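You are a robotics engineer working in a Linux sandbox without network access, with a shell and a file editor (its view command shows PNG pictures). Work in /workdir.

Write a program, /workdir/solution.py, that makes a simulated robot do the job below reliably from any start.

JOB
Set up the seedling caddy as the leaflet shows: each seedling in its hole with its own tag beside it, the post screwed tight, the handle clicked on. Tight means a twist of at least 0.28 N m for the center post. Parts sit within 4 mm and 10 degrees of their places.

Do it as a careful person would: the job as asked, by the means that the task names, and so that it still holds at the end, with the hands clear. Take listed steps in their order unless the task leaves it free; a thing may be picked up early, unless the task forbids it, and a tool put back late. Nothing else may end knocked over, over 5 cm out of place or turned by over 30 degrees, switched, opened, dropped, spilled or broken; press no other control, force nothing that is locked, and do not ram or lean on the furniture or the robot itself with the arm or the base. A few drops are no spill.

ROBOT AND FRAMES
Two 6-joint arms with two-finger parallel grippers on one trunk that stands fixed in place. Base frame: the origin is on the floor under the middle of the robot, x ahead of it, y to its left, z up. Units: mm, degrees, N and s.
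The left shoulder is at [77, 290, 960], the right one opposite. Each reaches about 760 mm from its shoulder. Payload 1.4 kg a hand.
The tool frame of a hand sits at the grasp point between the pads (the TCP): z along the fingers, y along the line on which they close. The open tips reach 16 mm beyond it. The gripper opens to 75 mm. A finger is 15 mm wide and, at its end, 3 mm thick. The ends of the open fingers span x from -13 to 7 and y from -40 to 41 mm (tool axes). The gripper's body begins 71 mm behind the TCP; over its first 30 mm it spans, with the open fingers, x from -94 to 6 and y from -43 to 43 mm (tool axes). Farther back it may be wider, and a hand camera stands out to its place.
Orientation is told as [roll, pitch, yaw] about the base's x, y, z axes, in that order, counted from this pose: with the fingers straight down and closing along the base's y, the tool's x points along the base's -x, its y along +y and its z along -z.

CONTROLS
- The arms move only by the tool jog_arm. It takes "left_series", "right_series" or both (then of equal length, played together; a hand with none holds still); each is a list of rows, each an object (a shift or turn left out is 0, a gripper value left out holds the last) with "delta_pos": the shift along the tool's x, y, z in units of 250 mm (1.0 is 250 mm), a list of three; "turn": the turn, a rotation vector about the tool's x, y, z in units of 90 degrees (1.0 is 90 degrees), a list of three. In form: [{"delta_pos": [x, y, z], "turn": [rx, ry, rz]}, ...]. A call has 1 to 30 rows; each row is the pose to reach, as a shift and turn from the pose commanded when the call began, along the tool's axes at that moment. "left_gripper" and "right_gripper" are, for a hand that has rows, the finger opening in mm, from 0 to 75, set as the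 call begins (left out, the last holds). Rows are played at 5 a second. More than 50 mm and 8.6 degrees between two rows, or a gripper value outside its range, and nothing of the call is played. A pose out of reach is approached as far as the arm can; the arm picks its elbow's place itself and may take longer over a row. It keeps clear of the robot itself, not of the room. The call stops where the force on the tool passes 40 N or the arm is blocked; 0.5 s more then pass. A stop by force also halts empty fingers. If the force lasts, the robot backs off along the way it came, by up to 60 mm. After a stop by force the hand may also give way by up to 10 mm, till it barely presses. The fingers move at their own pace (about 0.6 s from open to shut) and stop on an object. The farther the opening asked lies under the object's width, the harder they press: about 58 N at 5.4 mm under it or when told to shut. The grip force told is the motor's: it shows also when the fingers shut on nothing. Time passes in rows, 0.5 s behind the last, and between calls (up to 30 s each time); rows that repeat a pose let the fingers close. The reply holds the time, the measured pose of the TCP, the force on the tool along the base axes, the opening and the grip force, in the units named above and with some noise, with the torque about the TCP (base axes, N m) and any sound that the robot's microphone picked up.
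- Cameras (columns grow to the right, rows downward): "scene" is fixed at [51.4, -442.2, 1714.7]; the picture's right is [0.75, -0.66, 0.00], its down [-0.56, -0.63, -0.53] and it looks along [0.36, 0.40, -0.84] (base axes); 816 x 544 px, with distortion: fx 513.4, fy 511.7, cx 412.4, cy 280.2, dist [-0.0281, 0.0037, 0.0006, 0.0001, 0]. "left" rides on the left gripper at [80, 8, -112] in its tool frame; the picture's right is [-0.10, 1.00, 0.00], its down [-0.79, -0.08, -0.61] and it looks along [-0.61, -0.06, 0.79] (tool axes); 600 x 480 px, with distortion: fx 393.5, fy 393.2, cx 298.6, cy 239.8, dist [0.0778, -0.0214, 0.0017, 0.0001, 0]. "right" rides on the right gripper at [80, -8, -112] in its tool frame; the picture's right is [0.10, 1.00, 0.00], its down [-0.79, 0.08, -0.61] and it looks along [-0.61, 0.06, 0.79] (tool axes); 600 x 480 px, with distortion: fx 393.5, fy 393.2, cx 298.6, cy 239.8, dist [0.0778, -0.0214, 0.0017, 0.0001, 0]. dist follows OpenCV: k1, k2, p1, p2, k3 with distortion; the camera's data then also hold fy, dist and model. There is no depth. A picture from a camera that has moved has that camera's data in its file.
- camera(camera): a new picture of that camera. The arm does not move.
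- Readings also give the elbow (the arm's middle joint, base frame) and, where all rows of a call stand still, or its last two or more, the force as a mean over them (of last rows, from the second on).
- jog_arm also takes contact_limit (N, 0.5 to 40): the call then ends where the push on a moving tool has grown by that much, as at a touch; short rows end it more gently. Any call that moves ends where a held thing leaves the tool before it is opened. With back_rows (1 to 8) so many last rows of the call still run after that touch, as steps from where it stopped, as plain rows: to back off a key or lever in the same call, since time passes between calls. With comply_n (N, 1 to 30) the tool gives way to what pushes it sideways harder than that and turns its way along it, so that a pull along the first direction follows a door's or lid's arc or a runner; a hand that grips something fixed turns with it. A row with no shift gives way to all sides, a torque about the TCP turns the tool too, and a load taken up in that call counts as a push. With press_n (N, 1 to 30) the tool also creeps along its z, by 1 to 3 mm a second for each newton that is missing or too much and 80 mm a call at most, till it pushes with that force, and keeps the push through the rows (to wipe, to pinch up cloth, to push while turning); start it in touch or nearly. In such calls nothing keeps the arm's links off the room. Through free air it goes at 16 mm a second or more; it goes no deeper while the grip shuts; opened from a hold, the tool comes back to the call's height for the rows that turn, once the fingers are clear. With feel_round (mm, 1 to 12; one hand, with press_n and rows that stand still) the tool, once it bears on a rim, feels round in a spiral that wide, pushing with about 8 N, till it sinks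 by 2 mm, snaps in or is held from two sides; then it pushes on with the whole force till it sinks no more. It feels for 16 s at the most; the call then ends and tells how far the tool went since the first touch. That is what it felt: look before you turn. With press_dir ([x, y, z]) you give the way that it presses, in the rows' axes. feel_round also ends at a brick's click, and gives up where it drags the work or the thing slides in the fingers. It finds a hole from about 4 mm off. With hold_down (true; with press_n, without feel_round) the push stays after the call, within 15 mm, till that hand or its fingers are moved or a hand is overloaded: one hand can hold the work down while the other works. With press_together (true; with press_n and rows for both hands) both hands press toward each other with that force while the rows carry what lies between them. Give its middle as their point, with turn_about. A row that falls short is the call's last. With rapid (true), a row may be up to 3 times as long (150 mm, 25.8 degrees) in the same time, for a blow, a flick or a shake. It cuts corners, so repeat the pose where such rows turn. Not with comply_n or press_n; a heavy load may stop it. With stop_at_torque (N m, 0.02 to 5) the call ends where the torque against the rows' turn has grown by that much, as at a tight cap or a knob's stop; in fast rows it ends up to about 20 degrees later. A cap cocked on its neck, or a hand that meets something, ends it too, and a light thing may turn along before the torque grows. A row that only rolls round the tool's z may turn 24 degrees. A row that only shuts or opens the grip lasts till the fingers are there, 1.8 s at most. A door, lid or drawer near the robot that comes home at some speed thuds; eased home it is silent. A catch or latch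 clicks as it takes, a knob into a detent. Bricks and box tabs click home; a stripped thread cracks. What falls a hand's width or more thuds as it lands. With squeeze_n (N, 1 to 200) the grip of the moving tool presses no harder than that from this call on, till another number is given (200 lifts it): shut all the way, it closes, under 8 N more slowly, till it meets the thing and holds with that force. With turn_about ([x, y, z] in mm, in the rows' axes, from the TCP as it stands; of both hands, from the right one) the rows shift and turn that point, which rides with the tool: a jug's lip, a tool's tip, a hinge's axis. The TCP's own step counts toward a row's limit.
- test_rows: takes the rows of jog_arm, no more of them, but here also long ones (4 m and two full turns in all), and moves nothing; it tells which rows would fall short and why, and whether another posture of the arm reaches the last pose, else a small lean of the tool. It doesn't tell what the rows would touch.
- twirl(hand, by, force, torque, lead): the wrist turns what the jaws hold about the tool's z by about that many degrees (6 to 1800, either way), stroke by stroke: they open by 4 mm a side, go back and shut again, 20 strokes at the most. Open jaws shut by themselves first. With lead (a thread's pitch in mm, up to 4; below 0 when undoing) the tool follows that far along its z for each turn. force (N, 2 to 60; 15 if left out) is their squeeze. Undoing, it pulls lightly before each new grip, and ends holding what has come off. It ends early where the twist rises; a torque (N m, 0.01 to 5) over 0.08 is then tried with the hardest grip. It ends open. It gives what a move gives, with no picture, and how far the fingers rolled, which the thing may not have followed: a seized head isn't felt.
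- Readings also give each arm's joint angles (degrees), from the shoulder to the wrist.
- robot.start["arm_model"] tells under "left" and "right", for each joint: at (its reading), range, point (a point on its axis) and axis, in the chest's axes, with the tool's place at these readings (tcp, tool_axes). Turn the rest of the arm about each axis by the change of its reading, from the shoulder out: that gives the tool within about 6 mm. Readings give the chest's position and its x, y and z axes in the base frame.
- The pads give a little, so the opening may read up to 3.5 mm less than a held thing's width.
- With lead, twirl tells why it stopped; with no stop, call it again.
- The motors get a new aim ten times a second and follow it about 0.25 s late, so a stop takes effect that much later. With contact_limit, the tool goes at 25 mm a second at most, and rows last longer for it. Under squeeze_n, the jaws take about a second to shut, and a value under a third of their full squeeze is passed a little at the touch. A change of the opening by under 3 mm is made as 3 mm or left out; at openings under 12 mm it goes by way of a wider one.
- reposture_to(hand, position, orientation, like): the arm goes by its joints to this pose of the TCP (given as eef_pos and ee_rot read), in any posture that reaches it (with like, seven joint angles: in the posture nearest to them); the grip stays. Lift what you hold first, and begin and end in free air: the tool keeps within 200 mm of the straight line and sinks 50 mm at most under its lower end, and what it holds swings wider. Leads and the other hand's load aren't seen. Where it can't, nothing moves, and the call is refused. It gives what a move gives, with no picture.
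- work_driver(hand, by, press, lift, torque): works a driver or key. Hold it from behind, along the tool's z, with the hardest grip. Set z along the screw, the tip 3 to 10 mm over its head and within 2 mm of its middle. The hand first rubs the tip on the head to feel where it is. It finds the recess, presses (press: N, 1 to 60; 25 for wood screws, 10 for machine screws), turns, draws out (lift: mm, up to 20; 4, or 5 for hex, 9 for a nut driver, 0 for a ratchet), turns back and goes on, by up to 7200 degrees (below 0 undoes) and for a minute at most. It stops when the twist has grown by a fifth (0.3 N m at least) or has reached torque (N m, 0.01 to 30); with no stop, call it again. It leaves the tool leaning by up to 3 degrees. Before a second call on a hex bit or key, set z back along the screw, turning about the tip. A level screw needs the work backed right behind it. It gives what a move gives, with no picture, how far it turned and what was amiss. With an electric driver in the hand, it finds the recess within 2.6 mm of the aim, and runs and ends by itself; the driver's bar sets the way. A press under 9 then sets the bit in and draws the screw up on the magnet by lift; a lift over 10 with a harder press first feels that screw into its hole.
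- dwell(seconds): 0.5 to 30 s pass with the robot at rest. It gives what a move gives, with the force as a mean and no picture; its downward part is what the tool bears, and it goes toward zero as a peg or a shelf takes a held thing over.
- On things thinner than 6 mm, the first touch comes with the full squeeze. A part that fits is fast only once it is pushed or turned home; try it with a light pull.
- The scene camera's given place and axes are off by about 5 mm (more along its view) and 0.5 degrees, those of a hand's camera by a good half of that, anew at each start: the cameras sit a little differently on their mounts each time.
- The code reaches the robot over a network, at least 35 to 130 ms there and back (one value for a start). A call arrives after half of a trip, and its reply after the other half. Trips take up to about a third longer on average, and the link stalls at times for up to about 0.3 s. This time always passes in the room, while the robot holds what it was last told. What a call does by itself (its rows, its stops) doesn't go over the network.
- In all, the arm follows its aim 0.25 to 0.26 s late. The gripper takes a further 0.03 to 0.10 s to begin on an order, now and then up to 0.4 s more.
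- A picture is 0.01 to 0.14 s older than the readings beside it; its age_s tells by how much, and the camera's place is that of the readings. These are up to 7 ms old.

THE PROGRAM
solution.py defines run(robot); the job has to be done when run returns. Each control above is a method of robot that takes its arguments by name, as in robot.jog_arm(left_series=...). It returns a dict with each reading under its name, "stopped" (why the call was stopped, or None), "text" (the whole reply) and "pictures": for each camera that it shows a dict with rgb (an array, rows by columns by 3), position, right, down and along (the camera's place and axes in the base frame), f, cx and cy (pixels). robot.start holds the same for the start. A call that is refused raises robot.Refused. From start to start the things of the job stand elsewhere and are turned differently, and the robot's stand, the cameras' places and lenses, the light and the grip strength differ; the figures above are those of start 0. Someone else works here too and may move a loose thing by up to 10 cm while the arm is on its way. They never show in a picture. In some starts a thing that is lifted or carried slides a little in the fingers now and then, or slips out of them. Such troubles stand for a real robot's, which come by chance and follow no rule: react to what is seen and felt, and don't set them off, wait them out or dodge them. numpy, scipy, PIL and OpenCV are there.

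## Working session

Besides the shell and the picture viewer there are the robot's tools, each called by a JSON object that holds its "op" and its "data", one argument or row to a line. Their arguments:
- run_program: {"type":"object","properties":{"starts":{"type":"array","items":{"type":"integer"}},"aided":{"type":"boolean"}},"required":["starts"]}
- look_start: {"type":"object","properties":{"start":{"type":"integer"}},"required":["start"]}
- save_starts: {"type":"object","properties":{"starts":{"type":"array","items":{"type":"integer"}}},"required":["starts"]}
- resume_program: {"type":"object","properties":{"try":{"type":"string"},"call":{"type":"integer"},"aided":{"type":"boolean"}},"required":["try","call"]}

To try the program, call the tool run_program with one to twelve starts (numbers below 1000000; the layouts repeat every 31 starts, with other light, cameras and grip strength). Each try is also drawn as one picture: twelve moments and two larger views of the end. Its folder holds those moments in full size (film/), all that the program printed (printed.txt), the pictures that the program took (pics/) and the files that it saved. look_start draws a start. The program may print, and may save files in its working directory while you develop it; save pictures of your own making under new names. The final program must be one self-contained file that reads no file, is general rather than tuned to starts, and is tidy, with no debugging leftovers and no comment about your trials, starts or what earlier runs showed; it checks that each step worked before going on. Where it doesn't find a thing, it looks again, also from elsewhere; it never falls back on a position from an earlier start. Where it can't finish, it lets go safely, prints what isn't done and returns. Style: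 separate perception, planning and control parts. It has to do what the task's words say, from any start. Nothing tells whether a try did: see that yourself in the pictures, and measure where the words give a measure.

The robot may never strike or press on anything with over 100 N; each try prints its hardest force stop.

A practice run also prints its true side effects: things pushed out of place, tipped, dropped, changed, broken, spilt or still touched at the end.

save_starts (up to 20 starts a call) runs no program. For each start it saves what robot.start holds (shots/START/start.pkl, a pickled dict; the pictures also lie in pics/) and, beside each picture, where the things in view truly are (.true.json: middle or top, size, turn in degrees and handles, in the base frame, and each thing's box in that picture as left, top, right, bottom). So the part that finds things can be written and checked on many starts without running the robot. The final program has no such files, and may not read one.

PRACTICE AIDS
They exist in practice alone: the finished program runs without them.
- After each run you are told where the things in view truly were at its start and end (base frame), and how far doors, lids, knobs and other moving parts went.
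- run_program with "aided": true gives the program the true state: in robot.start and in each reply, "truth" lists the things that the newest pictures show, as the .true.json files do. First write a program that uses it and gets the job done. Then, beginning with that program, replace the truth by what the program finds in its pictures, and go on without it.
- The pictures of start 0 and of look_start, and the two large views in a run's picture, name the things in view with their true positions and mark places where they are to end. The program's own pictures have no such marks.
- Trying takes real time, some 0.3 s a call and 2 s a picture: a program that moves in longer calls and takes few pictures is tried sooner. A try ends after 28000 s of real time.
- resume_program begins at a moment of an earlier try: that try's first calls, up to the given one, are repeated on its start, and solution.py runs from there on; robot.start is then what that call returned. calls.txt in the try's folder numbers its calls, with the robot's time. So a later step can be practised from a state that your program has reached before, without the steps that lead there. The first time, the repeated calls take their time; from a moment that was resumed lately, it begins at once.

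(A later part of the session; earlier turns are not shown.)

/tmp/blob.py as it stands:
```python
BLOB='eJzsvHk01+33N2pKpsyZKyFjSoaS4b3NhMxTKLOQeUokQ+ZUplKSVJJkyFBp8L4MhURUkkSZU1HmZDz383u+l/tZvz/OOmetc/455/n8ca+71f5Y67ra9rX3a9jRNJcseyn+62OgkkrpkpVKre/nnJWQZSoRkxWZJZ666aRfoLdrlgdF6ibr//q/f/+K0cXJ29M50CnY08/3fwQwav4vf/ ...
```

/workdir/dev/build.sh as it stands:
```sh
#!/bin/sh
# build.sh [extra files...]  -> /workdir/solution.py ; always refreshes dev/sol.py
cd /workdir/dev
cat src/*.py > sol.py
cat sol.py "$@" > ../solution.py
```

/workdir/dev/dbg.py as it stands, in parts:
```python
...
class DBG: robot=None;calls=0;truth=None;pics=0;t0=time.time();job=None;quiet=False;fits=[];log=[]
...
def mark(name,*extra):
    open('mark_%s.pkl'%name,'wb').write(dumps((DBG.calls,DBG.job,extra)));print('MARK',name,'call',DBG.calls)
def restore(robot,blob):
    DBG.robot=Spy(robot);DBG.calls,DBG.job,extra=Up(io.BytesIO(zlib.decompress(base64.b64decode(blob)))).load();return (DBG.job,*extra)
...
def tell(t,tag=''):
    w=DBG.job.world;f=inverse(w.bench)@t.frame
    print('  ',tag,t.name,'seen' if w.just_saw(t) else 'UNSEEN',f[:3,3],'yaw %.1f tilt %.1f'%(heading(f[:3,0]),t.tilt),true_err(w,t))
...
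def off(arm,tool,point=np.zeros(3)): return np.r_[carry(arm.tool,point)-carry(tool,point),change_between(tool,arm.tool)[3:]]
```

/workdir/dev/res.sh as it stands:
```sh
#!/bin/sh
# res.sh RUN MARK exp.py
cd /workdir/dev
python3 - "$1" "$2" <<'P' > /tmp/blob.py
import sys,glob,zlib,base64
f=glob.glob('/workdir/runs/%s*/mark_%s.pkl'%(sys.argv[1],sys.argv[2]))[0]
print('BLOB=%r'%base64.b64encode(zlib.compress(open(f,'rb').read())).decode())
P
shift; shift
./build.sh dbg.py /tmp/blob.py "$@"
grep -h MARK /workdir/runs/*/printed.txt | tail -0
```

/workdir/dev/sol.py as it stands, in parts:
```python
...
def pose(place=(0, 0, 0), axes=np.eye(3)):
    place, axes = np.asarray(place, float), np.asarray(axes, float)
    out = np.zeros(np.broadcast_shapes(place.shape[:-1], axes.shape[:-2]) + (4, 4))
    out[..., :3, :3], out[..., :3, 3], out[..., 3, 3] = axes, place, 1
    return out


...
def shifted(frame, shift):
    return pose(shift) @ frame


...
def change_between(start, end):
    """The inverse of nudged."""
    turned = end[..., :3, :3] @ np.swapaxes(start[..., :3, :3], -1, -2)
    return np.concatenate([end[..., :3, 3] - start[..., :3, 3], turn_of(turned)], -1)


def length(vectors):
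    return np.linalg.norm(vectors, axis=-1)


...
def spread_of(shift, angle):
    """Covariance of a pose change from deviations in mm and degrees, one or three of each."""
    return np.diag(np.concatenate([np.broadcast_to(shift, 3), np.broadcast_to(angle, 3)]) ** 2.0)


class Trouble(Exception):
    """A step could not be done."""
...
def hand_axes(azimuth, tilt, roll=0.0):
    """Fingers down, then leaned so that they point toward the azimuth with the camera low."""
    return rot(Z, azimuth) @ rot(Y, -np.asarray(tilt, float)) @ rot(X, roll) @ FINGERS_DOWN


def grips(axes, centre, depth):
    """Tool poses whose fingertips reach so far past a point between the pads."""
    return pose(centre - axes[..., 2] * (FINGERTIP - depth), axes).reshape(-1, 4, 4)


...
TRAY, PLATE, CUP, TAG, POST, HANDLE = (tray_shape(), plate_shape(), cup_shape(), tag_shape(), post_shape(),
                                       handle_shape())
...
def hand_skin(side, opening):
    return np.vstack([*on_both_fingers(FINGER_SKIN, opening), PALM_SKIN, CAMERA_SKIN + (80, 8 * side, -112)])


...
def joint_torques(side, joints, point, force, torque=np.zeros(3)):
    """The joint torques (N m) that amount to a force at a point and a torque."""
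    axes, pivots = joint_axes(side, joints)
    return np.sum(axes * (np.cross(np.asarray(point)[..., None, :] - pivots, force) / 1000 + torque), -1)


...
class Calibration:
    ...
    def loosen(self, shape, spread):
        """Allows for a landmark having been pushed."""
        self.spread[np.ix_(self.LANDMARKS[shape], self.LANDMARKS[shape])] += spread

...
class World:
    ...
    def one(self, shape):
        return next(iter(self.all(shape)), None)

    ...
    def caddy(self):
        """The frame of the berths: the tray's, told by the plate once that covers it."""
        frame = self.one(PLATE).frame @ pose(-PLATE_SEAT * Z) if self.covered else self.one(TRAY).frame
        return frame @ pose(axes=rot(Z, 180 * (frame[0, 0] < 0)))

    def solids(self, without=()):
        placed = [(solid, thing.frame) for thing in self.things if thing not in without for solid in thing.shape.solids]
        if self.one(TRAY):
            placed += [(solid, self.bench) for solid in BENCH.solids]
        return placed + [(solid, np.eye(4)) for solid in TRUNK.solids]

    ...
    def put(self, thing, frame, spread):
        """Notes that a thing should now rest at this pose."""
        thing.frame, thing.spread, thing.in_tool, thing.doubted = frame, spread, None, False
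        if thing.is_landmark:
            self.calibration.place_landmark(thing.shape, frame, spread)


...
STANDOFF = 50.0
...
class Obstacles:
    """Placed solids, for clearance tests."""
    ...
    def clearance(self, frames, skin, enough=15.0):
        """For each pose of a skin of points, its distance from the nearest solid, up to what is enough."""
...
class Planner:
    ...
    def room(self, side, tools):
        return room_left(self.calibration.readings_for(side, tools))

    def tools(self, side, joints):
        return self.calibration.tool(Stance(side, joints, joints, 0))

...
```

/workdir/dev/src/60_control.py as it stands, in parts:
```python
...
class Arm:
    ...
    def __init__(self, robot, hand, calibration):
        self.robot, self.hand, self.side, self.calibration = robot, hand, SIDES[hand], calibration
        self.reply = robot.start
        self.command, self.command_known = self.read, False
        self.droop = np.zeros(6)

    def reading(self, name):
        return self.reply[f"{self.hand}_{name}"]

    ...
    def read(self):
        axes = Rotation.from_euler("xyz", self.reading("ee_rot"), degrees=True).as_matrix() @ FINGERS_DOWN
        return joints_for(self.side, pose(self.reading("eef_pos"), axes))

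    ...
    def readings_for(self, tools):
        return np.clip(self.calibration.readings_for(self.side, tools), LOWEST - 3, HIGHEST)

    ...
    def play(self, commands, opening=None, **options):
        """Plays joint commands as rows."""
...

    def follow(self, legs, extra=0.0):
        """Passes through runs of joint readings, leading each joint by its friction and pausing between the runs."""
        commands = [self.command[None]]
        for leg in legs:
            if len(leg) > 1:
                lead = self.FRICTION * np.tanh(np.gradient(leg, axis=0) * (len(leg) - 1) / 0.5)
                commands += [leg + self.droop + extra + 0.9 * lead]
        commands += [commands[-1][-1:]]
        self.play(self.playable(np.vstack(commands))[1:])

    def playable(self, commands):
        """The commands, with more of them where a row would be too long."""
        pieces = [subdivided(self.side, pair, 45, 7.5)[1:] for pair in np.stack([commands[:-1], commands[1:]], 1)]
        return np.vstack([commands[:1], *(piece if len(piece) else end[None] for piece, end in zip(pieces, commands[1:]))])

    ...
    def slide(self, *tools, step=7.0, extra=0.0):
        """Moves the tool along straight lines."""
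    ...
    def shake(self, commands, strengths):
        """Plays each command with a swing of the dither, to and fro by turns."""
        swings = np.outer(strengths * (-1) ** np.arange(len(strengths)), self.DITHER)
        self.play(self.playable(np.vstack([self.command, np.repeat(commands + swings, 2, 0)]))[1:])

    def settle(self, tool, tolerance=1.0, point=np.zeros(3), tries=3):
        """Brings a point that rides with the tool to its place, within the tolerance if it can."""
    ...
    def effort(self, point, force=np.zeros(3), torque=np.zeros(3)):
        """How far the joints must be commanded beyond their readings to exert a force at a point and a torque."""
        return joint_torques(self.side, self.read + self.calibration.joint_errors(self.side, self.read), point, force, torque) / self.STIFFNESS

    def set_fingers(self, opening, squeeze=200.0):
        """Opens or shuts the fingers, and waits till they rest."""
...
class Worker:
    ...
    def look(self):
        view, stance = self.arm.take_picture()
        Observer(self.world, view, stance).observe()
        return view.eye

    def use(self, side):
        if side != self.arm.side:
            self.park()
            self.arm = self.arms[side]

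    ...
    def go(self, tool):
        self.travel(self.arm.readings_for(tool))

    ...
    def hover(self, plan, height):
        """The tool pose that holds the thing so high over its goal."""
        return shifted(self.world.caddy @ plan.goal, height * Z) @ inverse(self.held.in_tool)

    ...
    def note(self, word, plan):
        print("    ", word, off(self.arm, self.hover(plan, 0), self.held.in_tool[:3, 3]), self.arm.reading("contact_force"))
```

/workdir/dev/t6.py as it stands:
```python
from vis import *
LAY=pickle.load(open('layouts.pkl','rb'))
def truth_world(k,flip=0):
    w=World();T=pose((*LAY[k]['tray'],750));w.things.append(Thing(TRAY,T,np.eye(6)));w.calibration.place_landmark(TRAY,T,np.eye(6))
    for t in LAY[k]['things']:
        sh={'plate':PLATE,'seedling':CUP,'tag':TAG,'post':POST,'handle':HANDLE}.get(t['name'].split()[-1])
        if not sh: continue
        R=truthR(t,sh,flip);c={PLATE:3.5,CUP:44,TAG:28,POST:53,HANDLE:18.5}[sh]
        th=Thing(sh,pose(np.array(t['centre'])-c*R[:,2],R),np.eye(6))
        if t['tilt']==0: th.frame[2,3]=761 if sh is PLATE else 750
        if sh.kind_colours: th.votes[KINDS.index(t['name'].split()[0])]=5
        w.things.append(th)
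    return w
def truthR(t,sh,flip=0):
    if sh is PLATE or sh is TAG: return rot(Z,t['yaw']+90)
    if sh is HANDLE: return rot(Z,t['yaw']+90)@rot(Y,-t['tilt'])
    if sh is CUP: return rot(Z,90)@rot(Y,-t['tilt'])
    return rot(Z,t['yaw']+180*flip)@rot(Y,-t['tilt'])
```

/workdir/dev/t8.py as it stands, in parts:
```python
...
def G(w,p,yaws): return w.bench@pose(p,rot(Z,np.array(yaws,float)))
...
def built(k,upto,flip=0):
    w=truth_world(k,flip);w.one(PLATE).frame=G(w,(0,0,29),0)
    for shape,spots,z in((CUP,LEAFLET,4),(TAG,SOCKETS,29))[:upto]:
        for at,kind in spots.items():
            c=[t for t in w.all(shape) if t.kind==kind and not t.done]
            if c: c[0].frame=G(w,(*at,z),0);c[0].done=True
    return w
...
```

```bash
cd /workdir/dev; cat > t12.py <<'E'
from t8 import *
seen=set()
for k in range(31):
    if tuple(LAY[k]['tray']) in seen: continue
    seen.add(tuple(LAY[k]['tray']))
    w=built(k,2);P=Planner(w);t=w.one(POST);t.frame=G(w,(0,0,47.5+3),0)
    out=[]
    for side in (1,-1):
        ob=Obstacles(w.solids([t]));sk=hand_skin(side,40);row=[]
        for tilt in (-30,-20,-10,0,10,20,30,40,50,70):
            az=np.arange(355,-1,-5.);tools=t.frame@grips(hand_axes(az,tilt+0*az),82*Z,6)
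            ok=P.room(side,tools)>=8
            if ok.any(): ok[ok]=ob.clearance(tools[ok],sk,8.)>=5
            s=''.join('1' if o else '0' for o in np.tile(ok,2));n=max(map(len,s.split('0')))
            row.append('%3d'%(max(n-1,0)*5))
        out.append('LR'[side<0]+' '+' '.join(row))
    print(k,LAY[k]['tray'],' | '.join(out))
E
python3 t12.py
```

```text
0 (514, 80) L  20  15  10   0   0 140 150 155 155  75 | R   0   0   0   0   0   0   0  90 110  60
2 (564, 80) L   5   0   0   0   0   0 105 125 135  75 | R   0   0   0   0   0   0   0  25  85  55
3 (464, 30) L  25  20  20  15 150 165 165 160 160  75 | R  15  10   0   0   0 110 140 145 150  70
4 (414, 80) L  40  45  55 225 215 205 195 185 175  75 | R  15  10   5   0   0 115 145 145 150  65
5 (514, 130) L  25  25  20  15 160 165 165 160 160  75 | R   0   0   0   0   0   0   0  40  85  50
6 (414, 180) L  50  60  95 225 220 205 195 185 170  75 | R   0   0   0   0   0   0   0  85 105  60
7 (564, -20) L   0   0   0   0   0   0   0  85 105  65 | R   0   0   0   0   0   0  60 105 120  70
8 (464, 80) L  30  30  35  50 215 190 175 170 165  75 | R   5   0   0   0   0   0  95 125 135  60
12 (564, 30) L   0   0   0   0   0   0  65 105 125 135 | R   0   0   0   0   0   0   0  75 105  65
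14 (464, 180) L  40  45  55 225 215 210 195 180 170  75 | R   0   0   0   0   0   0   0  40  80  55
15 (464, 130) L  35  35  45 225 215 205 185 175 165  75 | R   0   0   0   0   0   0   5  90 115  55
16 (464, -20) L  15  15   5   0   0 125 145 150 150  70 | R  20  20  15  10 120 160 160 160 160  75
17 (514, 30) L  10  10   0   0   0  90 130 140 145 145 | R   0   0   0   0   0   0  85 115 130  70
18 (514, 180) L  25  30  25  35 210 180 170 170 160  75 | R   0   0   0   0   0   0   0   0  50  40Traceback (most recent call last):
  File "/workdir/dev/t12.py", line 6, in <module>
    w=built(k,2);P=Planner(w);t=w.one(POST);t.frame=G(w,(0,0,47.5+3),0)
                                            ^^^^^^^
AttributeError: 'NoneType' object has no attribute 'frame' and no __dict__ for setting new attributes
```

```bash
cd /workdir/dev; python3 - <<'P'
p='src/60_control.py';s=open(p).read()
s=s.replace('''                self.command, self.command_known = self.read, False
                raise Trouble(''','''                self.command, self.command_known = self.read, False
                if "stop_at_torque" in options:
                    return
                raise Trouble(''')
s=s.replace("def follow(self, legs, extra=0.0):","def follow(self, legs, extra=0.0, **options):")
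s=s.replace("self.play(self.playable(np.vstack(commands))[1:])\n","self.play(self.playable(np.vstack(commands))[1:], **options)\n")
open(p,'w').write(s)
P
cat > stroke.py <<'E'
def best_stroke(w,P,t,tilts=range(0,51,10)):
    best=(0,)
    for side in (1,-1):
        ob=Obstacles(w.solids([t]));sk=hand_skin(side,40)
        for tilt in tilts:
            az=np.arange(355,-1,-5.);g=grips(hand_axes(az,tilt+0*az),82*Z,6);tools=pose(t.frame[:3,3])@g
            ok=P.room(side,tools)>=8
            if ok.any(): ok[ok]=ob.clearance(tools[ok],sk,8.)>=5
            s=''.join('1' if o else '0' for o in np.tile(ok,2));n=max(map(len,s.split('0')))
            if n>best[0]: best=(n,side,tilt,np.tile(g,(2,1,1))[s.index('1'*n):][:n])
    return best
def state(arm,tag): print('   ',tag,'lag',arm.command-arm.read,'F',arm.reading('contact_force'),'T',arm.reading('torque'),'w',arm.opening,arm.reading('finger_force'),arm.reply['stopped'])
def strokes(j,t,side,g,n,press=6,stop=0.3,squeeze=30.):
    w=j.world;arm=j.arm
    for i in range(n):
        at=pose(w.caddy[:3,3]+50*Z)
        arm.settle(at@g[0],1.5,9*Z)
        arm.set_fingers(0,squeeze);state(arm,'shut')
        q=arm.readings_for(at@g);extra=joint_torques(side,q,at[:3,3]+82*Z,-press*Z)/arm.STIFFNESS
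        arm.follow([q],extra,stop_at_torque=stop);state(arm,'turned');stopped=arm.reply['stopped']
        k=np.argmin([length(change_between(x,arm.tool)[3:]) for x in at@g]);print('    at',k,'of',len(g),off(arm,at@g[k],9*Z))
        if stopped: print(DBG.last['text']);return k
        arm.play(np.tile(arm.read,(2,1)));arm.set_fingers(40)
        arm.follow([q[::-1]])
        w.calibration.loosen(PLATE,spread_of((2,2,.05),(.02,.02,1.5)));w.put(t,pose(w.caddy[:3,3]+50*Z),spread_of((3,3,3),2));j.look();tell(t,'stroke %d'%i);tell(w.one(PLATE));mark('stroke%d'%i,side,g)
E
cat > e3.py <<'E'
def run(robot):
    j,plan=restore(robot,BLOB);w=j.world;t=w.one(POST);arm=j.arm
    arm.shake(arm.readings_for(j.hover(plan, 3)) + arm.effort(t.middle, -2 * Z), np.linspace(1, 0.5, 4));j.note('shaken',plan)
    arm.play(np.tile(arm.read,(2,1)));arm.set_fingers(40)
    w.put(t,shifted(w.caddy@plan.goal,5.5*Z),spread_of(3,4));j.held=None
    w.calibration.loosen(PLATE,spread_of((3,3,.05),(.02,.02,1.5)))
    arm.slide(shifted(arm.tool,STANDOFF*plan.way_out));j.look();tell(t,'released')
    n,side,tilt,g=best_stroke(w,j.planner,t);print(n,side,tilt);j.use(side);arm=j.arm
    at=pose(w.caddy[:3,3]+53*Z)
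    j.go(at@g[0]@pose(-50*Z));j.look();tell(t,'before');tell(w.one(PLATE))
    arm.slide(at@g[0]);mark('stroke_start',side,g)
    strokes(j,t,side,g,10)
    mark('end',side,g)
E
./res.sh 018 peck3 stroke.py e3.py
```

```text
(no output)
```

{"op": "resume_program", "data": {
  "try": "018_start4",
  "call": 96,
  "aided": true
}}

```text
start 4: the program ran to its end; ended at 244 s after 14 calls; force stops 0; side effects: caddy post is still touched; picture: runs/019_start4/film.png
truly, at the start (base frame, mm): cup plate middle [488.0, 419.0, 764.0], turned 6.0 degrees; collard seedling middle [499.0, -111.0, 794.0], turned -100.0 degrees; collard tag middle [309.0, -280.0, 778.0], turned -90.0 degrees; kohlrabi seedling middle [382.0, -105.0, 794.0], turned -21.0 degrees; kohlrabi tag middle [259.0, -280.0, 778.0], turned -90.0 degrees; mustard seedling middle [499.0, -195.0, 795.0], turned -88.0 degrees; mustard tag middle [259.0, -110.0, 778.0], turned -90.0 degrees; mustard seedling middle [419.0, -290.0, 795.0], turned 4.0 degrees; mustard tag middle [309.0, -195.0, 778.0], turned -90.0 degrees; collard seedling middle [368.0, -200.0, 794.0], turned 48.0 degrees; collard tag middle [309.0, -110.0, 778.0], turned -90.0 degrees; kohlrabi seedling middle [532.0, -335.0, 794.0], turned -149.0 degrees; kohlrabi tag middle [259.0, -195.0, 778.0], turned -90.0 degrees; center post middle [277.0, 354.0, 762.0], turned 149.0 degrees; carry handle middle [255.0, 457.0, 761.0], turned 141.0 degrees; caddy board middle [394.0, 80.0, 754.0], turned -90.0 degrees
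truly, at the end (base frame, mm): cup plate middle [416.0, 85.0, 784.0], turned -91.0 degrees; collard seedling middle [499.0, -111.0, 794.0], turned -100.0 degrees; kohlrabi seedling middle [382.0, -105.0, 794.0], turned -21.0 degrees; mustard seedling middle [499.0, -195.0, 795.0], turned -88.0 degrees; mustard tag middle [259.0, -110.0, 778.0], turned -90.0 degrees; mustard seedling middle [419.0, -290.0, 795.0], turned 4.0 degrees; mustard tag middle [309.0, -195.0, 778.0], turned -90.0 degrees; collard seedling middle [368.0, -200.0, 794.0], turned 48.0 degrees; collard tag middle [309.0, -110.0, 778.0], turned -90.0 degrees; kohlrabi seedling middle [532.0, -335.0, 794.0], turned -149.0 degrees; center post middle [415.0, 84.0, 856.0], turned 73.0 degrees; carry handle middle [255.0, 457.0, 761.0], turned 141.0 degrees; green drip tray middle [415.0, 84.0, 780.0], turned -91.0 degrees; caddy board middle [394.0, 80.0, 754.0], turned -90.0 degrees; leaflet middle [703.0, 0.0, 873.0], turned -88.0 degrees; dosing cup middle [604.0, -680.0, 925.0], turned -90.0 degrees
     shaken [-0.35  1.38  4.91 -0.29 -0.11 -0.25] [-1.2, 0.4, 2.0]
 pic 29 c101 L 0.3s 16 SeSePlTaSeSeSeSeTaTaPo | pl:59/63 
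   released post seen [-0.45  1.63 53.4 ] yaw 72.6 tilt 1.9 true [  1.   4. 106.] yaw 75.0 tilt 0 err [-1.1  -0.69  0.38]
46 1 0
 pic 30 c104 L 0.1s 16 PlPo | pl:268/270 
   before post seen [ 0.42  3.44 53.82] yaw 72.7 tilt 0.2 true [  1.   4. 106.] yaw 75.0 tilt 0 err [-0.69 -0.76  0.82]
    plate seen [ 0.92  3.99 30.03] yaw -0.7 tilt 0.1 true [ 1.  5. 33.] yaw -91.0 tilt 0 err [-0.08 -1.01  0.53]
MARK stroke_start call 105
    shut lag [-0.04 -0.66  0.12 -0.31 -0.14 -0.18] F [2.3, -0.4, 0.5] T [0.06, 0.03, 0.02] w 25.6 30.9 None
   ! 110 stopped in row 3 (left hand): the torque grew by the amount asked; the commanded pose is now the measured one {}
    turned lag [0. 0. 0. 0. 0. 0.] F [1.4, -1.7, 3.1] T [-0.11, -0.47, -0.02] w 25.6 31.3 stopped in row 3 (left hand): the torque grew by the amount asked; the commanded pose is now the measured one
    at 0 of 46 [-0.15 -0.37  0.78 -0.1   0.34 -2.1 ]
clock: 244.5
left_eef_pos: [414.0, 83.7, 894.5]
left_ee_rot: [1.9, 2.4, 81.2]
left_contact_force: [1.4, -1.7, 3.1]
left_torque: [-0.11, -0.47, -0.02]
left_grip_width: 25.6
left_finger_force: 31.3
left_joint angles: [24.4, 31.6, 0.0, 84.1, 65.5, 87.2, 105.6]
left_elbow: [204.0, 234.0, 1185.0]
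right_eef_pos: [258.5, -475.1, 998.1]
right_ee_rot: [0.1, -9.3, -40.1]
right_contact_force: [0.5, -0.7, -0.5]
right_torque: [0.01, 0.01, 0.0]
right_grip_width: 75.1
right_finger_force: 0.2
right_joint angles: [-41.4, -0.5, 0.0, 100.1, 71.1, 89.7, -1.3]
right_elbow: [73.0, -311.9, 1223.9]
left joints allow a turn about the tool's z of: [230.0, -10.0]
chest position: [-0.2, -0.1, 959.9]
chest axes: [[1.0, 0.0, 0.0001], [0.0, 1.0, 0.0], [-0.0001, 0.0, 1.0]]
stopped in row 3 (left hand): the torque grew by the amount asked; the commanded pose is now the measured one
MARK end call 110
```

```bash
cd /workdir/dev; python3 - <<'P'
s=open('stroke.py').read()
s=s.replace("        arm.follow([q],extra,","        arm.play(np.tile(q[0]+extra[0],(2,1)));state(arm,'pressed')\n        arm.follow([q],extra,")
s=s.replace("print(DBG.last['text']);","")
open('stroke.py','w').write(s)
p='src/60_control.py';s=open(p).read()
s=s.replace('''                self.command, self.command_known = self.read, False
                if "stop_at_torque" in options:
                    return
''','''                self.command, self.command_known = self.read, "now the measured one" in self.reply["stopped"]
                if "torque grew" in self.reply["stopped"]:
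                    return
''')
open(p,'w').write(s)
P
cat > e3.py <<'E'
def run(robot):
    j,side,g=restore(robot,BLOB);w=j.world;t=w.one(POST);arm=j.arm
    strokes(j,t,side,g,10,press=3)
    mark('end',side,g)
E
./res.sh 019 stroke_start stroke.py e3.py
```

```text
(no output)
```

{"op": "resume_program", "data": {
  "try": "019_start4",
  "call": 105,
  "aided": true
}}

```text
start 4: the program ran to its end; ended at 243 s after 5 calls; force stops 0; side effects: caddy post is still touched; picture: runs/020_start4/film.png
truly, at the start (base frame, mm): cup plate middle [488.0, 419.0, 764.0], turned 6.0 degrees; collard seedling middle [499.0, -111.0, 794.0], turned -100.0 degrees; collard tag middle [309.0, -280.0, 778.0], turned -90.0 degrees; kohlrabi seedling middle [382.0, -105.0, 794.0], turned -21.0 degrees; kohlrabi tag middle [259.0, -280.0, 778.0], turned -90.0 degrees; mustard seedling middle [499.0, -195.0, 795.0], turned -88.0 degrees; mustard tag middle [259.0, -110.0, 778.0], turned -90.0 degrees; mustard seedling middle [419.0, -290.0, 795.0], turned 4.0 degrees; mustard tag middle [309.0, -195.0, 778.0], turned -90.0 degrees; collard seedling middle [368.0, -200.0, 794.0], turned 48.0 degrees; collard tag middle [309.0, -110.0, 778.0], turned -90.0 degrees; kohlrabi seedling middle [532.0, -335.0, 794.0], turned -149.0 degrees; kohlrabi tag middle [259.0, -195.0, 778.0], turned -90.0 degrees; center post middle [277.0, 354.0, 762.0], turned 149.0 degrees; carry handle middle [255.0, 457.0, 761.0], turned 141.0 degrees; caddy board middle [394.0, 80.0, 754.0], turned -90.0 degrees
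truly, at the end (base frame, mm): cup plate middle [415.0, 85.0, 783.0], turned -91.0 degrees; collard seedling middle [499.0, -111.0, 794.0], turned -100.0 degrees; kohlrabi seedling middle [382.0, -105.0, 794.0], turned -21.0 degrees; kohlrabi tag middle [259.0, -280.0, 778.0], turned -90.0 degrees; mustard seedling middle [499.0, -195.0, 795.0], turned -88.0 degrees; mustard tag middle [259.0, -110.0, 778.0], turned -90.0 degrees; mustard seedling middle [419.0, -290.0, 795.0], turned 4.0 degrees; mustard tag middle [309.0, -195.0, 778.0], turned -90.0 degrees; collard seedling middle [368.0, -200.0, 794.0], turned 48.0 degrees; collard tag middle [309.0, -110.0, 778.0], turned -90.0 degrees; kohlrabi seedling middle [532.0, -335.0, 794.0], turned -149.0 degrees; kohlrabi tag middle [259.0, -195.0, 778.0], turned -90.0 degrees; center post middle [415.0, 84.0, 856.0], turned 67.0 degrees; carry handle middle [255.0, 457.0, 761.0], turned 141.0 degrees; green drip tray middle [415.0, 84.0, 780.0], turned -91.0 degrees; caddy board middle [394.0, 80.0, 754.0], turned -90.0 degrees
    shut lag [-0.08 -0.79  0.27 -0.37 -0.14 -0.1 ] F [-1.1, -0.6, 0.6] T [-0.02, -0.08, 0.05] w 25.6 31.4 None
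    pressed lag [-0.02  0.86  0.75 -0.17  0.77  0.19] F [2.5, -0.5, 4.1] T [0.05, 0.0, 0.04] w 25.6 31.3 None
   ! 110 stopped in row 4 (left hand): the torque grew by the amount asked; the commanded pose is now the measured one {}
    turned lag [0. 0. 0. 0. 0. 0.] F [2.1, -1.3, 3.2] T [-0.08, -0.3, -0.03] w 25.6 30.9 stopped in row 4 (left hand): the torque grew by the amount asked; the commanded pose is now the measured one
    at 2 of 46 [-0.94 -0.84  1.08 -0.04  0.19  1.81]
MARK end call 110
```

```bash
cd /workdir/dev; cat > e3.py <<'E'
def run(robot):
    j,side,g=restore(robot,BLOB);w=j.world;t=w.one(POST);arm=j.arm
    at=pose(w.caddy[:3,3]+50*Z);q=arm.readings_for(at@g)
    for stop in (0.3,0.15,0.05):
        arm.follow([q[:20]],stop_at_torque=stop);state(arm,'air %s'%stop)
        k=np.argmin([length(change_between(x,arm.tool)[3:]) for x in at@g]);print('   at',k)
        arm.follow([q[:k+1][::-1]])
    arm.settle(at@g[0],1.5,9*Z);arm.set_fingers(0,30.);state(arm,'shut')
    for k in range(0,8,2):
        arm.follow([q[k:k+3]]);state(arm,'turn');print('      ',off(arm,at@g[k+2],9*Z))
    j.look();tell(t);tell(w.one(PLATE))
E
./res.sh 019 stroke_start stroke.py e3.py
```

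```text
(no output)
```

{"op": "resume_program", "data": {
  "try": "019_start4",
  "call": 105,
  "aided": true
}}

```text
start 4: the program ran to its end; ended at 279 s after 13 calls; force stops 0; side effects: caddy post is still touched; picture: runs/021_start4/film.png
truly, at the start (base frame, mm): cup plate middle [488.0, 419.0, 764.0], turned 6.0 degrees; collard seedling middle [499.0, -111.0, 794.0], turned -100.0 degrees; collard tag middle [309.0, -280.0, 778.0], turned -90.0 degrees; kohlrabi seedling middle [382.0, -105.0, 794.0], turned -21.0 degrees; kohlrabi tag middle [259.0, -280.0, 778.0], turned -90.0 degrees; mustard seedling middle [499.0, -195.0, 795.0], turned -88.0 degrees; mustard tag middle [259.0, -110.0, 778.0], turned -90.0 degrees; mustard seedling middle [419.0, -290.0, 795.0], turned 4.0 degrees; mustard tag middle [309.0, -195.0, 778.0], turned -90.0 degrees; collard seedling middle [368.0, -200.0, 794.0], turned 48.0 degrees; collard tag middle [309.0, -110.0, 778.0], turned -90.0 degrees; kohlrabi seedling middle [532.0, -335.0, 794.0], turned -149.0 degrees; kohlrabi tag middle [259.0, -195.0, 778.0], turned -90.0 degrees; center post middle [277.0, 354.0, 762.0], turned 149.0 degrees; carry handle middle [255.0, 457.0, 761.0], turned 141.0 degrees; caddy board middle [394.0, 80.0, 754.0], turned -90.0 degrees
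truly, at the end (base frame, mm): cup plate middle [416.0, 86.0, 784.0], turned -91.0 degrees; collard seedling middle [499.0, -111.0, 794.0], turned -100.0 degrees; kohlrabi seedling middle [382.0, -105.0, 794.0], turned -21.0 degrees; mustard seedling middle [499.0, -195.0, 795.0], turned -88.0 degrees; mustard seedling middle [419.0, -290.0, 795.0], turned 4.0 degrees; collard seedling middle [368.0, -200.0, 794.0], turned 48.0 degrees; collard tag middle [309.0, -110.0, 778.0], turned -90.0 degrees; kohlrabi seedling middle [532.0, -335.0, 794.0], turned -149.0 degrees; center post middle [415.0, 85.0, 856.0], turned 35.0 degrees; carry handle middle [255.0, 457.0, 761.0], turned 141.0 degrees; green drip tray middle [415.0, 85.0, 780.0], turned -91.0 degrees; caddy board middle [394.0, 80.0, 754.0], turned -90.0 degrees; leaflet middle [703.0, 0.0, 873.0], turned -88.0 degrees; dosing cup middle [604.0, -680.0, 925.0], turned -90.0 degrees; lock ring middle [604.0, -680.0, 899.0], turned -90.0 degrees; red tray middle [614.0, -490.0, 752.0], turned -90.0 degrees
    air 0.3 lag [ 0.3   0.55 -0.14  0.4   0.06 -0.44] F [-2.0, 1.5, 0.4] T [0.0, -0.04, 0.05] w 40.0 0.0 None
   at 19
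    air 0.15 lag [ 0.25  0.44  0.15  0.19 -0.04 -0.48] F [-4.4, 2.1, -1.6] T [-0.02, -0.06, 0.05] w 40.0 0.0 None
   at 19
    air 0.05 lag [ 0.29  0.75 -0.54  0.76 -0.09 -0.54] F [-3.7, 3.3, -0.9] T [-0.03, -0.05, 0.05] w 40.0 0.1 None
   at 19
    shut lag [ 0.14 -0.69 -0.08 -0.17 -0.06  0.28] F [3.4, -1.6, -0.6] T [0.01, 0.19, -0.03] w 25.6 31.4 None
    turn lag [ 0.06  0.7  -0.63  0.74  0.   -0.19] F [-3.7, 1.7, 0.2] T [-0.21, -0.19, 0.08] w 25.6 31.3 None
       [-0.21  0.88  1.09 -0.12  0.14  0.  ]
    turn lag [-0.02  0.58 -0.45  0.5  -0.11 -0.34] F [-4.6, 3.1, 0.1] T [-0.26, -0.22, 0.05] w 25.6 31.0 None
       [-0.99 -0.02  1.02  0.1   0.24 -0.06]
    turn lag [-0.02  0.48 -0.32  0.38 -0.08 -0.33] F [-8.0, 2.3, 0.4] T [-0.08, -0.22, 0.09] w 25.6 31.1 None
       [-1.4  -0.65  0.93  0.11  0.35 -0.16]
    turn lag [ 0.08  0.52 -0.36  0.37 -0.06 -0.5 ] F [-4.7, 1.4, -0.3] T [-0.2, -0.2, 0.06] w 25.6 31.3 None
       [-1.04  0.21  1.12  0.09  0.38  0.17]
 pic 31 c118 L 0.1s 16 PlPo | pl:272/288 
    post seen [ 0.99  4.2  53.17] yaw 72.3 tilt 0.3 true [  1.   5. 106.] yaw 35.0 tilt 0 err [-0.2  -1.    0.17]
    plate seen [ 1.22  4.66 30.03] yaw -0.9 tilt 0.1 true [ 2.  6. 34.] yaw -91.0 tilt 0 err [-0.78 -1.34 -0.47]
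```

```bash
cd /workdir; cat runs/021*/printed.txt | cut -c1-220
```

```text
    air 0.3 lag [ 0.3   0.55 -0.14  0.4   0.06 -0.44] F [-2.0, 1.5, 0.4] T [0.0, -0.04, 0.05] w 40.0 0.0 None
   at 19
    air 0.15 lag [ 0.25  0.44  0.15  0.19 -0.04 -0.48] F [-4.4, 2.1, -1.6] T [-0.02, -0.06, 0.05] w 40.0 0.0 None
   at 19
    air 0.05 lag [ 0.29  0.75 -0.54  0.76 -0.09 -0.54] F [-3.7, 3.3, -0.9] T [-0.03, -0.05, 0.05] w 40.0 0.1 None
   at 19
    shut lag [ 0.14 -0.69 -0.08 -0.17 -0.06  0.28] F [3.4, -1.6, -0.6] T [0.01, 0.19, -0.03] w 25.6 31.4 None
    turn lag [ 0.06  0.7  -0.63  0.74  0.   -0.19] F [-3.7, 1.7, 0.2] T [-0.21, -0.19, 0.08] w 25.6 31.3 None
       [-0.21  0.88  1.09 -0.12  0.14  0.  ]
    turn lag [-0.02  0.58 -0.45  0.5  -0.11 -0.34] F [-4.6, 3.1, 0.1] T [-0.26, -0.22, 0.05] w 25.6 31.0 None
       [-0.99 -0.02  1.02  0.1   0.24 -0.06]
    turn lag [-0.02  0.48 -0.32  0.38 -0.08 -0.33] F [-8.0, 2.3, 0.4] T [-0.08, -0.22, 0.09] w 25.6 31.1 None
       [-1.4  -0.65  0.93  0.11  0.35 -0.16]
    turn lag [ 0.08  0.52 -0.36  0.37 -0.06 -0.5 ] F [-4.7, 1.4, -0.3] T [-0.2, -0.2, 0.06] w 25.6 31.3 None
       [-1.04  0.21  1.12  0.09  0.38  0.17]
 pic 31 c118 L 0.1s 16 PlPo | pl:272/288 
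    post seen [ 0.99  4.2  53.17] yaw 72.3 tilt 0.3 true [  1.   5. 106.] yaw 35.0 tilt 0 err [-0.2  -1.    0.17]
    plate seen [ 1.22  4.66 30.03] yaw -0.9 tilt 0.1 true [ 2.  6. 34.] yaw -91.0 tilt 0 err [-0.78 -1.34 -0.47]
```

```bash
cd /workdir/dev; cat > e3.py <<'E'
def run(robot):
    j,side,g=restore(robot,BLOB);w=j.world;t=w.one(POST);arm=j.arm
    at=pose(w.caddy[:3,3]+50*Z);q=arm.readings_for(at@g)
    where=lambda:np.argmin([length(change_between(x,arm.tool)[3:]) for x in at@g])
    arm.settle(at@g[0],1.5,9*Z)
    for squeeze,stop,press in ((30,.3,0),(10,.2,0),(30,.5,4),(10,.3,4)):
        print('squeeze',squeeze,'stop',stop,'press',press)
        arm.set_fingers(0,squeeze);state(arm,'shut');k=0
        extra=joint_torques(side,q,at[:3,3]+82*Z,-press*Z)/arm.STIFFNESS
        for i in range(5):
            if press: arm.play(np.tile(q[k]+extra[k],(2,1)))
            arm.follow([q[k:]],extra[k:],stop_at_torque=stop);k=where();state(arm,'to %d'%k)
            if k>len(q)-3: break
        arm.play(np.tile(arm.read,(2,1)));arm.set_fingers(40);arm.follow([q[:k+1][::-1]])
        j.look();tell(t);tell(w.one(PLATE))
    mark('four',side,g)
E
sed -i "s/,arm.reply\['stopped'\])/)/" stroke.py
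./res.sh 019 stroke_start stroke.py e3.py
```

```text
(no output)
```

{"op": "resume_program", "data": {
  "try": "019_start4",
  "call": 105,
  "aided": true
}}

```text
start 4: the program ran to its end; ended at 361 s after 40 calls; force stops 0; side effects: none; picture: runs/022_start4/film.png
truly, at the start (base frame, mm): cup plate middle [488.0, 419.0, 764.0], turned 6.0 degrees; collard seedling middle [499.0, -111.0, 794.0], turned -100.0 degrees; collard tag middle [309.0, -280.0, 778.0], turned -90.0 degrees; kohlrabi seedling middle [382.0, -105.0, 794.0], turned -21.0 degrees; kohlrabi tag middle [259.0, -280.0, 778.0], turned -90.0 degrees; mustard seedling middle [499.0, -195.0, 795.0], turned -88.0 degrees; mustard tag middle [259.0, -110.0, 778.0], turned -90.0 degrees; mustard seedling middle [419.0, -290.0, 795.0], turned 4.0 degrees; mustard tag middle [309.0, -195.0, 778.0], turned -90.0 degrees; collard seedling middle [368.0, -200.0, 794.0], turned 48.0 degrees; collard tag middle [309.0, -110.0, 778.0], turned -90.0 degrees; kohlrabi seedling middle [532.0, -335.0, 794.0], turned -149.0 degrees; kohlrabi tag middle [259.0, -195.0, 778.0], turned -90.0 degrees; center post middle [277.0, 354.0, 762.0], turned 149.0 degrees; carry handle middle [255.0, 457.0, 761.0], turned 141.0 degrees; caddy board middle [394.0, 80.0, 754.0], turned -90.0 degrees
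truly, at the end (base frame, mm): cup plate middle [416.0, 85.0, 783.0], turned -92.0 degrees; collard seedling middle [499.0, -111.0, 794.0], turned -100.0 degrees; kohlrabi seedling middle [382.0, -105.0, 794.0], turned -21.0 degrees; mustard seedling middle [499.0, -195.0, 795.0], turned -88.0 degrees; mustard tag middle [259.0, -110.0, 778.0], turned -90.0 degrees; mustard seedling middle [419.0, -290.0, 795.0], turned 4.0 degrees; mustard tag middle [309.0, -195.0, 778.0], turned -90.0 degrees; collard seedling middle [368.0, -200.0, 794.0], turned 48.0 degrees; collard tag middle [309.0, -110.0, 778.0], turned -90.0 degrees; kohlrabi seedling middle [532.0, -335.0, 794.0], turned -149.0 degrees; center post middle [416.0, 85.0, 853.0], turned -101.0 degrees; carry handle middle [255.0, 457.0, 761.0], turned 141.0 degrees; green drip tray middle [416.0, 85.0, 780.0], turned -92.0 degrees; caddy board middle [394.0, 80.0, 754.0], turned -90.0 degrees; leaflet middle [703.0, 0.0, 873.0], turned -88.0 degrees; dosing cup middle [604.0, -680.0, 925.0], turned -90.0 degrees
squeeze 30 stop 0.3 press 0
    shut lag [-0.08 -0.79  0.27 -0.37 -0.14 -0.1 ] F [-1.1, -0.6, 0.6] T [-0.02, -0.08, 0.05] w 25.6 31.4
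    to 45 lag [-0.06 -1.16  0.47 -0.22 -0.27 -1.2 ] F [2.5, -0.8, -0.2] T [-0.22, -0.1, 0.08] w 25.6 31.4
 pic 31 c115 L 0.1s 16 PlPo | pl:232/233 
    post seen [ 1.83  4.61 52.67] yaw 71.9 tilt 0.4 true [  2.   5. 105.] yaw -149.0 tilt 0 err [-0.39 -0.66  0.67]
    plate seen [ 2.03  4.88 30.06] yaw -1.0 tilt 0.1 true [ 3.  6. 33.] yaw -91.0 tilt 0 err [-0.98 -1.12  0.56]
squeeze 10 stop 0.2 press 0
    shut lag [ 0.23 -0.83  0.18 -0.19 -0.07  0.49] F [1.2, -0.8, -0.5] T [-0.03, 0.03, -0.02] w 25.9 12.5
   ! 118 stopped in row 14 (left hand): the torque grew by the amount asked; the commanded pose is now the measured one {}
    to 12 lag [0. 0. 0. 0. 0. 0.] F [2.1, -1.8, 0.9] T [-0.2, -0.16, -0.03] w 25.9 12.3
    to 45 lag [-0.14 -1.11  0.4  -0.11 -0.16 -1.68] F [3.3, -3.3, -0.3] T [-0.04, 0.08, 0.04] w 25.9 11.8
 pic 32 c125 L 0.1s 16 PlPo | pl:234/236 
    post seen [ 1.39  4.31 51.88] yaw 72.1 tilt 0.4 true [  2.   5. 104.] yaw -12.0 tilt 0 err [-0.83 -0.98  0.88]
    plate seen [ 2.    4.82 30.06] yaw -1.3 tilt 0.1 true [ 3.  6. 33.] yaw -92.0 tilt 0 err [-1.01 -1.19  0.56]
squeeze 30 stop 0.5 press 4
    shut lag [ 0.02 -0.51 -0.42  0.2  -0.18 -0.73] F [3.3, -0.6, -0.1] T [0.0, 0.07, -0.06] w 25.7 31.9
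    to 45 lag [-0.18  0.02  1.08 -0.11 -0.5  -1.51] F [4.7, -2.0, 4.1] T [0.05, 0.31, 0.1] w 25.7 31.3
 pic 33 c135 L 0.1s 16 PlPo | pl:236/237 
    post seen [ 1.18  3.88 51.09] yaw 72.6 tilt 0.3 true [  2.   5. 104.] yaw 123.0 tilt 0 err [-0.98 -1.39  0.09]
    plate seen [ 1.9   4.64 30.06] yaw -1.4 tilt 0.1 true [ 2.  5. 33.] yaw -92.0 tilt 0 err [-0.1  -0.36  0.56]
squeeze 10 stop 0.3 press 4
    shut lag [ 0.   -0.52 -0.17 -0.1  -0.05 -0.64] F [2.0, -1.5, 0.2] T [-0.05, 0.03, -0.03] w 26.3 7.5
    to 45 lag [-0.22  0.05  1.01  0.   -0.69 -1.86] F [2.7, -1.6, 3.0] T [-0.02, 0.07, 0.07] w 26.3 7.4
 pic 34 c145 L 0.1s 16 PlPo | pl:235/237 
    post seen [ 0.99  3.63 50.61] yaw 73.1 tilt 0.5 true [  2.   5. 103.] yaw -101.0 tilt 0 err [-1.22 -1.76  0.61]
    plate seen [ 1.79  4.49 30.05] yaw -1.5 tilt 0.1 true [ 2.  5. 33.] yaw -92.0 tilt 0 err [-0.22 -0.52  0.55]
MARK four call 145
```

```bash
cd /workdir; cat runs/022*/printed.txt | cut -c1-170 | sed 's/; the commanded.*//' | head -30
```

```text
squeeze 30 stop 0.3 press 0
    shut lag [-0.08 -0.79  0.27 -0.37 -0.14 -0.1 ] F [-1.1, -0.6, 0.6] T [-0.02, -0.08, 0.05] w 25.6 31.4
    to 45 lag [-0.06 -1.16  0.47 -0.22 -0.27 -1.2 ] F [2.5, -0.8, -0.2] T [-0.22, -0.1, 0.08] w 25.6 31.4
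 pic 31 c115 L 0.1s 16 PlPo | pl:232/233 
    post seen [ 1.83  4.61 52.67] yaw 71.9 tilt 0.4 true [  2.   5. 105.] yaw -149.0 tilt 0 err [-0.39 -0.66  0.67]
    plate seen [ 2.03  4.88 30.06] yaw -1.0 tilt 0.1 true [ 3.  6. 33.] yaw -91.0 tilt 0 err [-0.98 -1.12  0.56]
squeeze 10 stop 0.2 press 0
    shut lag [ 0.23 -0.83  0.18 -0.19 -0.07  0.49] F [1.2, -0.8, -0.5] T [-0.03, 0.03, -0.02] w 25.9 12.5
   ! 118 stopped in row 14 (left hand): the torque grew by the amount asked
    to 12 lag [0. 0. 0. 0. 0. 0.] F [2.1, -1.8, 0.9] T [-0.2, -0.16, -0.03] w 25.9 12.3
    to 45 lag [-0.14 -1.11  0.4  -0.11 -0.16 -1.68] F [3.3, -3.3, -0.3] T [-0.04, 0.08, 0.04] w 25.9 11.8
 pic 32 c125 L 0.1s 16 PlPo | pl:234/236 
    post seen [ 1.39  4.31 51.88] yaw 72.1 tilt 0.4 true [  2.   5. 104.] yaw -12.0 tilt 0 err [-0.83 -0.98  0.88]
    plate seen [ 2.    4.82 30.06] yaw -1.3 tilt 0.1 true [ 3.  6. 33.] yaw -92.0 tilt 0 err [-1.01 -1.19  0.56]
squeeze 30 stop 0.5 press 4
    shut lag [ 0.02 -0.51 -0.42  0.2  -0.18 -0.73] F [3.3, -0.6, -0.1] T [0.0, 0.07, -0.06] w 25.7 31.9
    to 45 lag [-0.18  0.02  1.08 -0.11 -0.5  -1.51] F [4.7, -2.0, 4.1] T [0.05, 0.31, 0.1] w 25.7 31.3
 pic 33 c135 L 0.1s 16 PlPo | pl:236/237 
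    post seen [ 1.18  3.88 51.09] yaw 72.6 tilt 0.3 true [  2.   5. 104.] yaw 123.0 tilt 0 err [-0.98 -1.39  0.09]
    plate seen [ 1.9   4.64 30.06] yaw -1.4 tilt 0.1 true [ 2.  5. 33.] yaw -92.0 tilt 0 err [-0.1  -0.36  0.56]
squeeze 10 stop 0.3 press 4
    shut lag [ 0.   -0.52 -0.17 -0.1  -0.05 -0.64] F [2.0, -1.5, 0.2] T [-0.05, 0.03, -0.03] w 26.3 7.5
    to 45 lag [-0.22  0.05  1.01  0.   -0.69 -1.86] F [2.7, -1.6, 3.0] T [-0.02, 0.07, 0.07] w 26.3 7.4
 pic 34 c145 L 0.1s 16 PlPo | pl:235/237 
    post seen [ 0.99  3.63 50.61] yaw 73.1 tilt 0.5 true [  2.   5. 103.] yaw -101.0 tilt 0 err [-1.22 -1.76  0.61]
    plate seen [ 1.79  4.49 30.05] yaw -1.5 tilt 0.1 true [ 2.  5. 33.] yaw -92.0 tilt 0 err [-0.22 -0.52  0.55]
MARK four call 145
```

```bash
cd /workdir/dev; cat > e3.py <<'E'
def run(robot):
    j,side,g=restore(robot,BLOB);w=j.world;t=w.one(POST);arm=j.arm
    for n in range(7):
        at=pose(w.caddy[:3,3]+48*Z);q=arm.readings_for(at@g)[:42]
        where=lambda:np.argmin([length(change_between(x,arm.tool)[3:]) for x in at@g])
        arm.settle(at@g[0],1.5,9*Z)
        mark('s%d'%n,side,g)
        arm.set_fingers(0,30.);state(arm,'shut');k=0
        for i in range(5):
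            k0=k;arm.follow([q[k:]],stop_at_torque=0.3);k=where();state(arm,'to %d'%k)
            if k>len(q)-3: break
            mark('stop%d_%d'%(n,i),side,g)
            if k-k0<2 and i:
                j.look();tell(t);tell(w.one(PLATE));return
        arm.play(np.tile(arm.read,(2,1)));arm.set_fingers(40);arm.follow([q[:k+1][::-1]])
        j.look();tell(t);tell(w.one(PLATE))
E
./res.sh 022 four stroke.py e3.py
```

```text
(no output)
```

{"op": "resume_program", "data": {
  "try": "022_start4",
  "call": 145,
  "aided": true
}}

```text
start 4: the program ran to its end; ended at 610 s after 76 calls; force stops 0; side effects: none; picture: runs/023_start4/film.png
truly, at the start (base frame, mm): cup plate middle [488.0, 419.0, 764.0], turned 6.0 degrees; collard seedling middle [499.0, -111.0, 794.0], turned -100.0 degrees; collard tag middle [309.0, -280.0, 778.0], turned -90.0 degrees; kohlrabi seedling middle [382.0, -105.0, 794.0], turned -21.0 degrees; kohlrabi tag middle [259.0, -280.0, 778.0], turned -90.0 degrees; mustard seedling middle [499.0, -195.0, 795.0], turned -88.0 degrees; mustard tag middle [259.0, -110.0, 778.0], turned -90.0 degrees; mustard seedling middle [419.0, -290.0, 795.0], turned 4.0 degrees; mustard tag middle [309.0, -195.0, 778.0], turned -90.0 degrees; collard seedling middle [368.0, -200.0, 794.0], turned 48.0 degrees; collard tag middle [309.0, -110.0, 778.0], turned -90.0 degrees; kohlrabi seedling middle [532.0, -335.0, 794.0], turned -149.0 degrees; kohlrabi tag middle [259.0, -195.0, 778.0], turned -90.0 degrees; center post middle [277.0, 354.0, 762.0], turned 149.0 degrees; carry handle middle [255.0, 457.0, 761.0], turned 141.0 degrees; caddy board middle [394.0, 80.0, 754.0], turned -90.0 degrees
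truly, at the end (base frame, mm): cup plate middle [411.0, 75.0, 783.0], turned 130.0 degrees; collard seedling middle [499.0, -111.0, 794.0], turned -100.0 degrees; kohlrabi seedling middle [382.0, -105.0, 794.0], turned -21.0 degrees; mustard seedling middle [499.0, -195.0, 795.0], turned -88.0 degrees; mustard tag middle [259.0, -110.0, 778.0], turned -90.0 degrees; mustard seedling middle [419.0, -290.0, 795.0], turned 4.0 degrees; mustard tag middle [309.0, -195.0, 778.0], turned -90.0 degrees; collard seedling middle [368.0, -200.0, 794.0], turned 48.0 degrees; collard tag middle [309.0, -110.0, 778.0], turned -90.0 degrees; kohlrabi seedling middle [532.0, -335.0, 794.0], turned -149.0 degrees; center post middle [411.0, 76.0, 851.0], turned -80.0 degrees; carry handle middle [255.0, 457.0, 761.0], turned 141.0 degrees; green drip tray middle [411.0, 76.0, 780.0], turned 130.0 degrees; caddy board middle [394.0, 80.0, 754.0], turned -90.0 degrees; leaflet middle [703.0, 0.0, 873.0], turned -88.0 degrees; dosing cup middle [604.0, -680.0, 925.0], turned -90.0 degrees
1] F [-0.1, 1.0, 0.4] T [-0.08, -0.14, 0.03] w 25.7 31.5
    to 41 lag [ 0.2  -1.35  0.61 -0.06 -0.15 -2.63] F [3.5, -0.9, -0.4] T [-0.09, -0.02, 0.21] w 25.7 31.0
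 pic 37 c181 L 0.4s 16 Po | pl:6/183 DOUBT plate
    post seen [ 3.53  4.6  48.56] yaw 72.6 tilt 0.4 true [  4.   5. 101.] yaw 8.0 tilt 0 err [-0.61 -0.71  0.56]
    plate UNSEEN [ 1.79  4.49 30.05] yaw -1.5 tilt 0.1 true [ 5.  5. 33.] yaw -153.0 tilt 0 err [-3.22 -0.52  0.55]
MARK s3 call 183
    shut lag [-0.19 -0.34 -0.26 -0.05 -0.23 -1.14] F [2.0, -1.6, 0.3] T [0.08, 0.04, 0.05] w 25.7 31.4
    to 40 lag [ 0.43 -0.87  0.34 -0.46 -0.04 -3.25] F [3.3, -1.2, 0.4] T [0.0, -0.06, 0.32] w 25.7 31.1
 pic 38 c192 L 0.4s 16 PoPl | pl:11/212 
    post seen [ 2.28  6.78 48.72] yaw 73.5 tilt 0.5 true [  3.   7. 101.] yaw 166.0 tilt 0 err [-0.91 -0.62  0.72]
    plate seen [ 1.58  7.01 30.29] yaw 101.5 tilt 0.1 true [ 2.  8. 33.] yaw 11.0 tilt 0 err [-0.43 -0.99  0.79]
MARK s4 call 193
    shut lag [-0.17 -0.56  0.13 -0.53 -0.22 -0.98] F [2.7, -0.8, 0.2] T [0.05, 0.07, 0.02] w 25.7 31.3
    to 40 lag [ 0.36 -1.2   0.79 -0.36 -0.07 -3.43] F [3.9, -1.8, -0.1] T [-0.04, 0.04, 0.31] w 25.7 30.6
 pic 39 c202 L 0.3s 16 Po | tr:0/27 pl:10/226 po:54/88 DOUBT plate
    post seen [ 0.37 -0.17 50.13] yaw 73.1 tilt 3.5 true [  0.  -4. 101.] yaw -36.0 tilt 0 err [-0.09  0.59  2.03]
    plate UNSEEN [ 1.58  7.01 30.29] yaw 101.5 tilt 0.1 true [ 1. -5. 33.] yaw 171.0 tilt 0 err [ 0.57 12.01  0.79]
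MARK s5 call 202
    shut lag [-0.01 -0.38 -0.44 -0.24  0.01 -0.75] F [0.3, 0.8, -0.5] T [-0.06, 0.03, 0.0] w 25.6 31.4
    to 40 lag [ 0.48 -1.26  1.02 -0.84 -0.13 -3.57] F [3.1, -1.4, 1.1] T [-0.04, -0.12, 0.3] w 25.7 31.4
 pic 40 c211 L 0.3s 16 Po | tr:0/32 pl:8/211 DOUBT plate
    post seen [ 4.33  6.82 49.83] yaw 72.7 tilt 0.7 true [  5.   8. 101.] yaw 122.0 tilt 0 err [-0.83 -1.85  1.82]
    plate UNSEEN [ 1.58  7.01 30.29] yaw 101.5 tilt 0.1 true [ 5.  8. 33.] yaw -29.0 tilt 0 err [-3.43 -0.99  0.79]
MARK s6 call 212
    shut lag [-0.34 -0.47 -0.5   0.54 -0.52 -1.35] F [0.3, -0.3, 0.4] T [-0.05, -0.01, 0.04] w 25.9 25.7
    to 40 lag [ 0.39 -1.27  0.51 -0.61  0.19 -3.1 ] F [3.9, -2.2, 0.3] T [0.06, 0.06, 0.32] w 25.9 25.9
 pic 41 c221 L 0.4s 16  | tr:0/27 pl:18/220 po:7/92 DOUBT post,plate
    post UNSEEN [ 4.33  6.82 49.83] yaw 72.7 tilt 0.7 true [ -3.  -4. 101.] yaw -80.0 tilt 0 err [ 7.17 10.15  1.82]
    plate UNSEEN [ 1.58  7.01 30.29] yaw 101.5 tilt 0.1 true [-3. -5. 33.] yaw 130.0 tilt 0 err [ 4.57 12.01  0.79]
```

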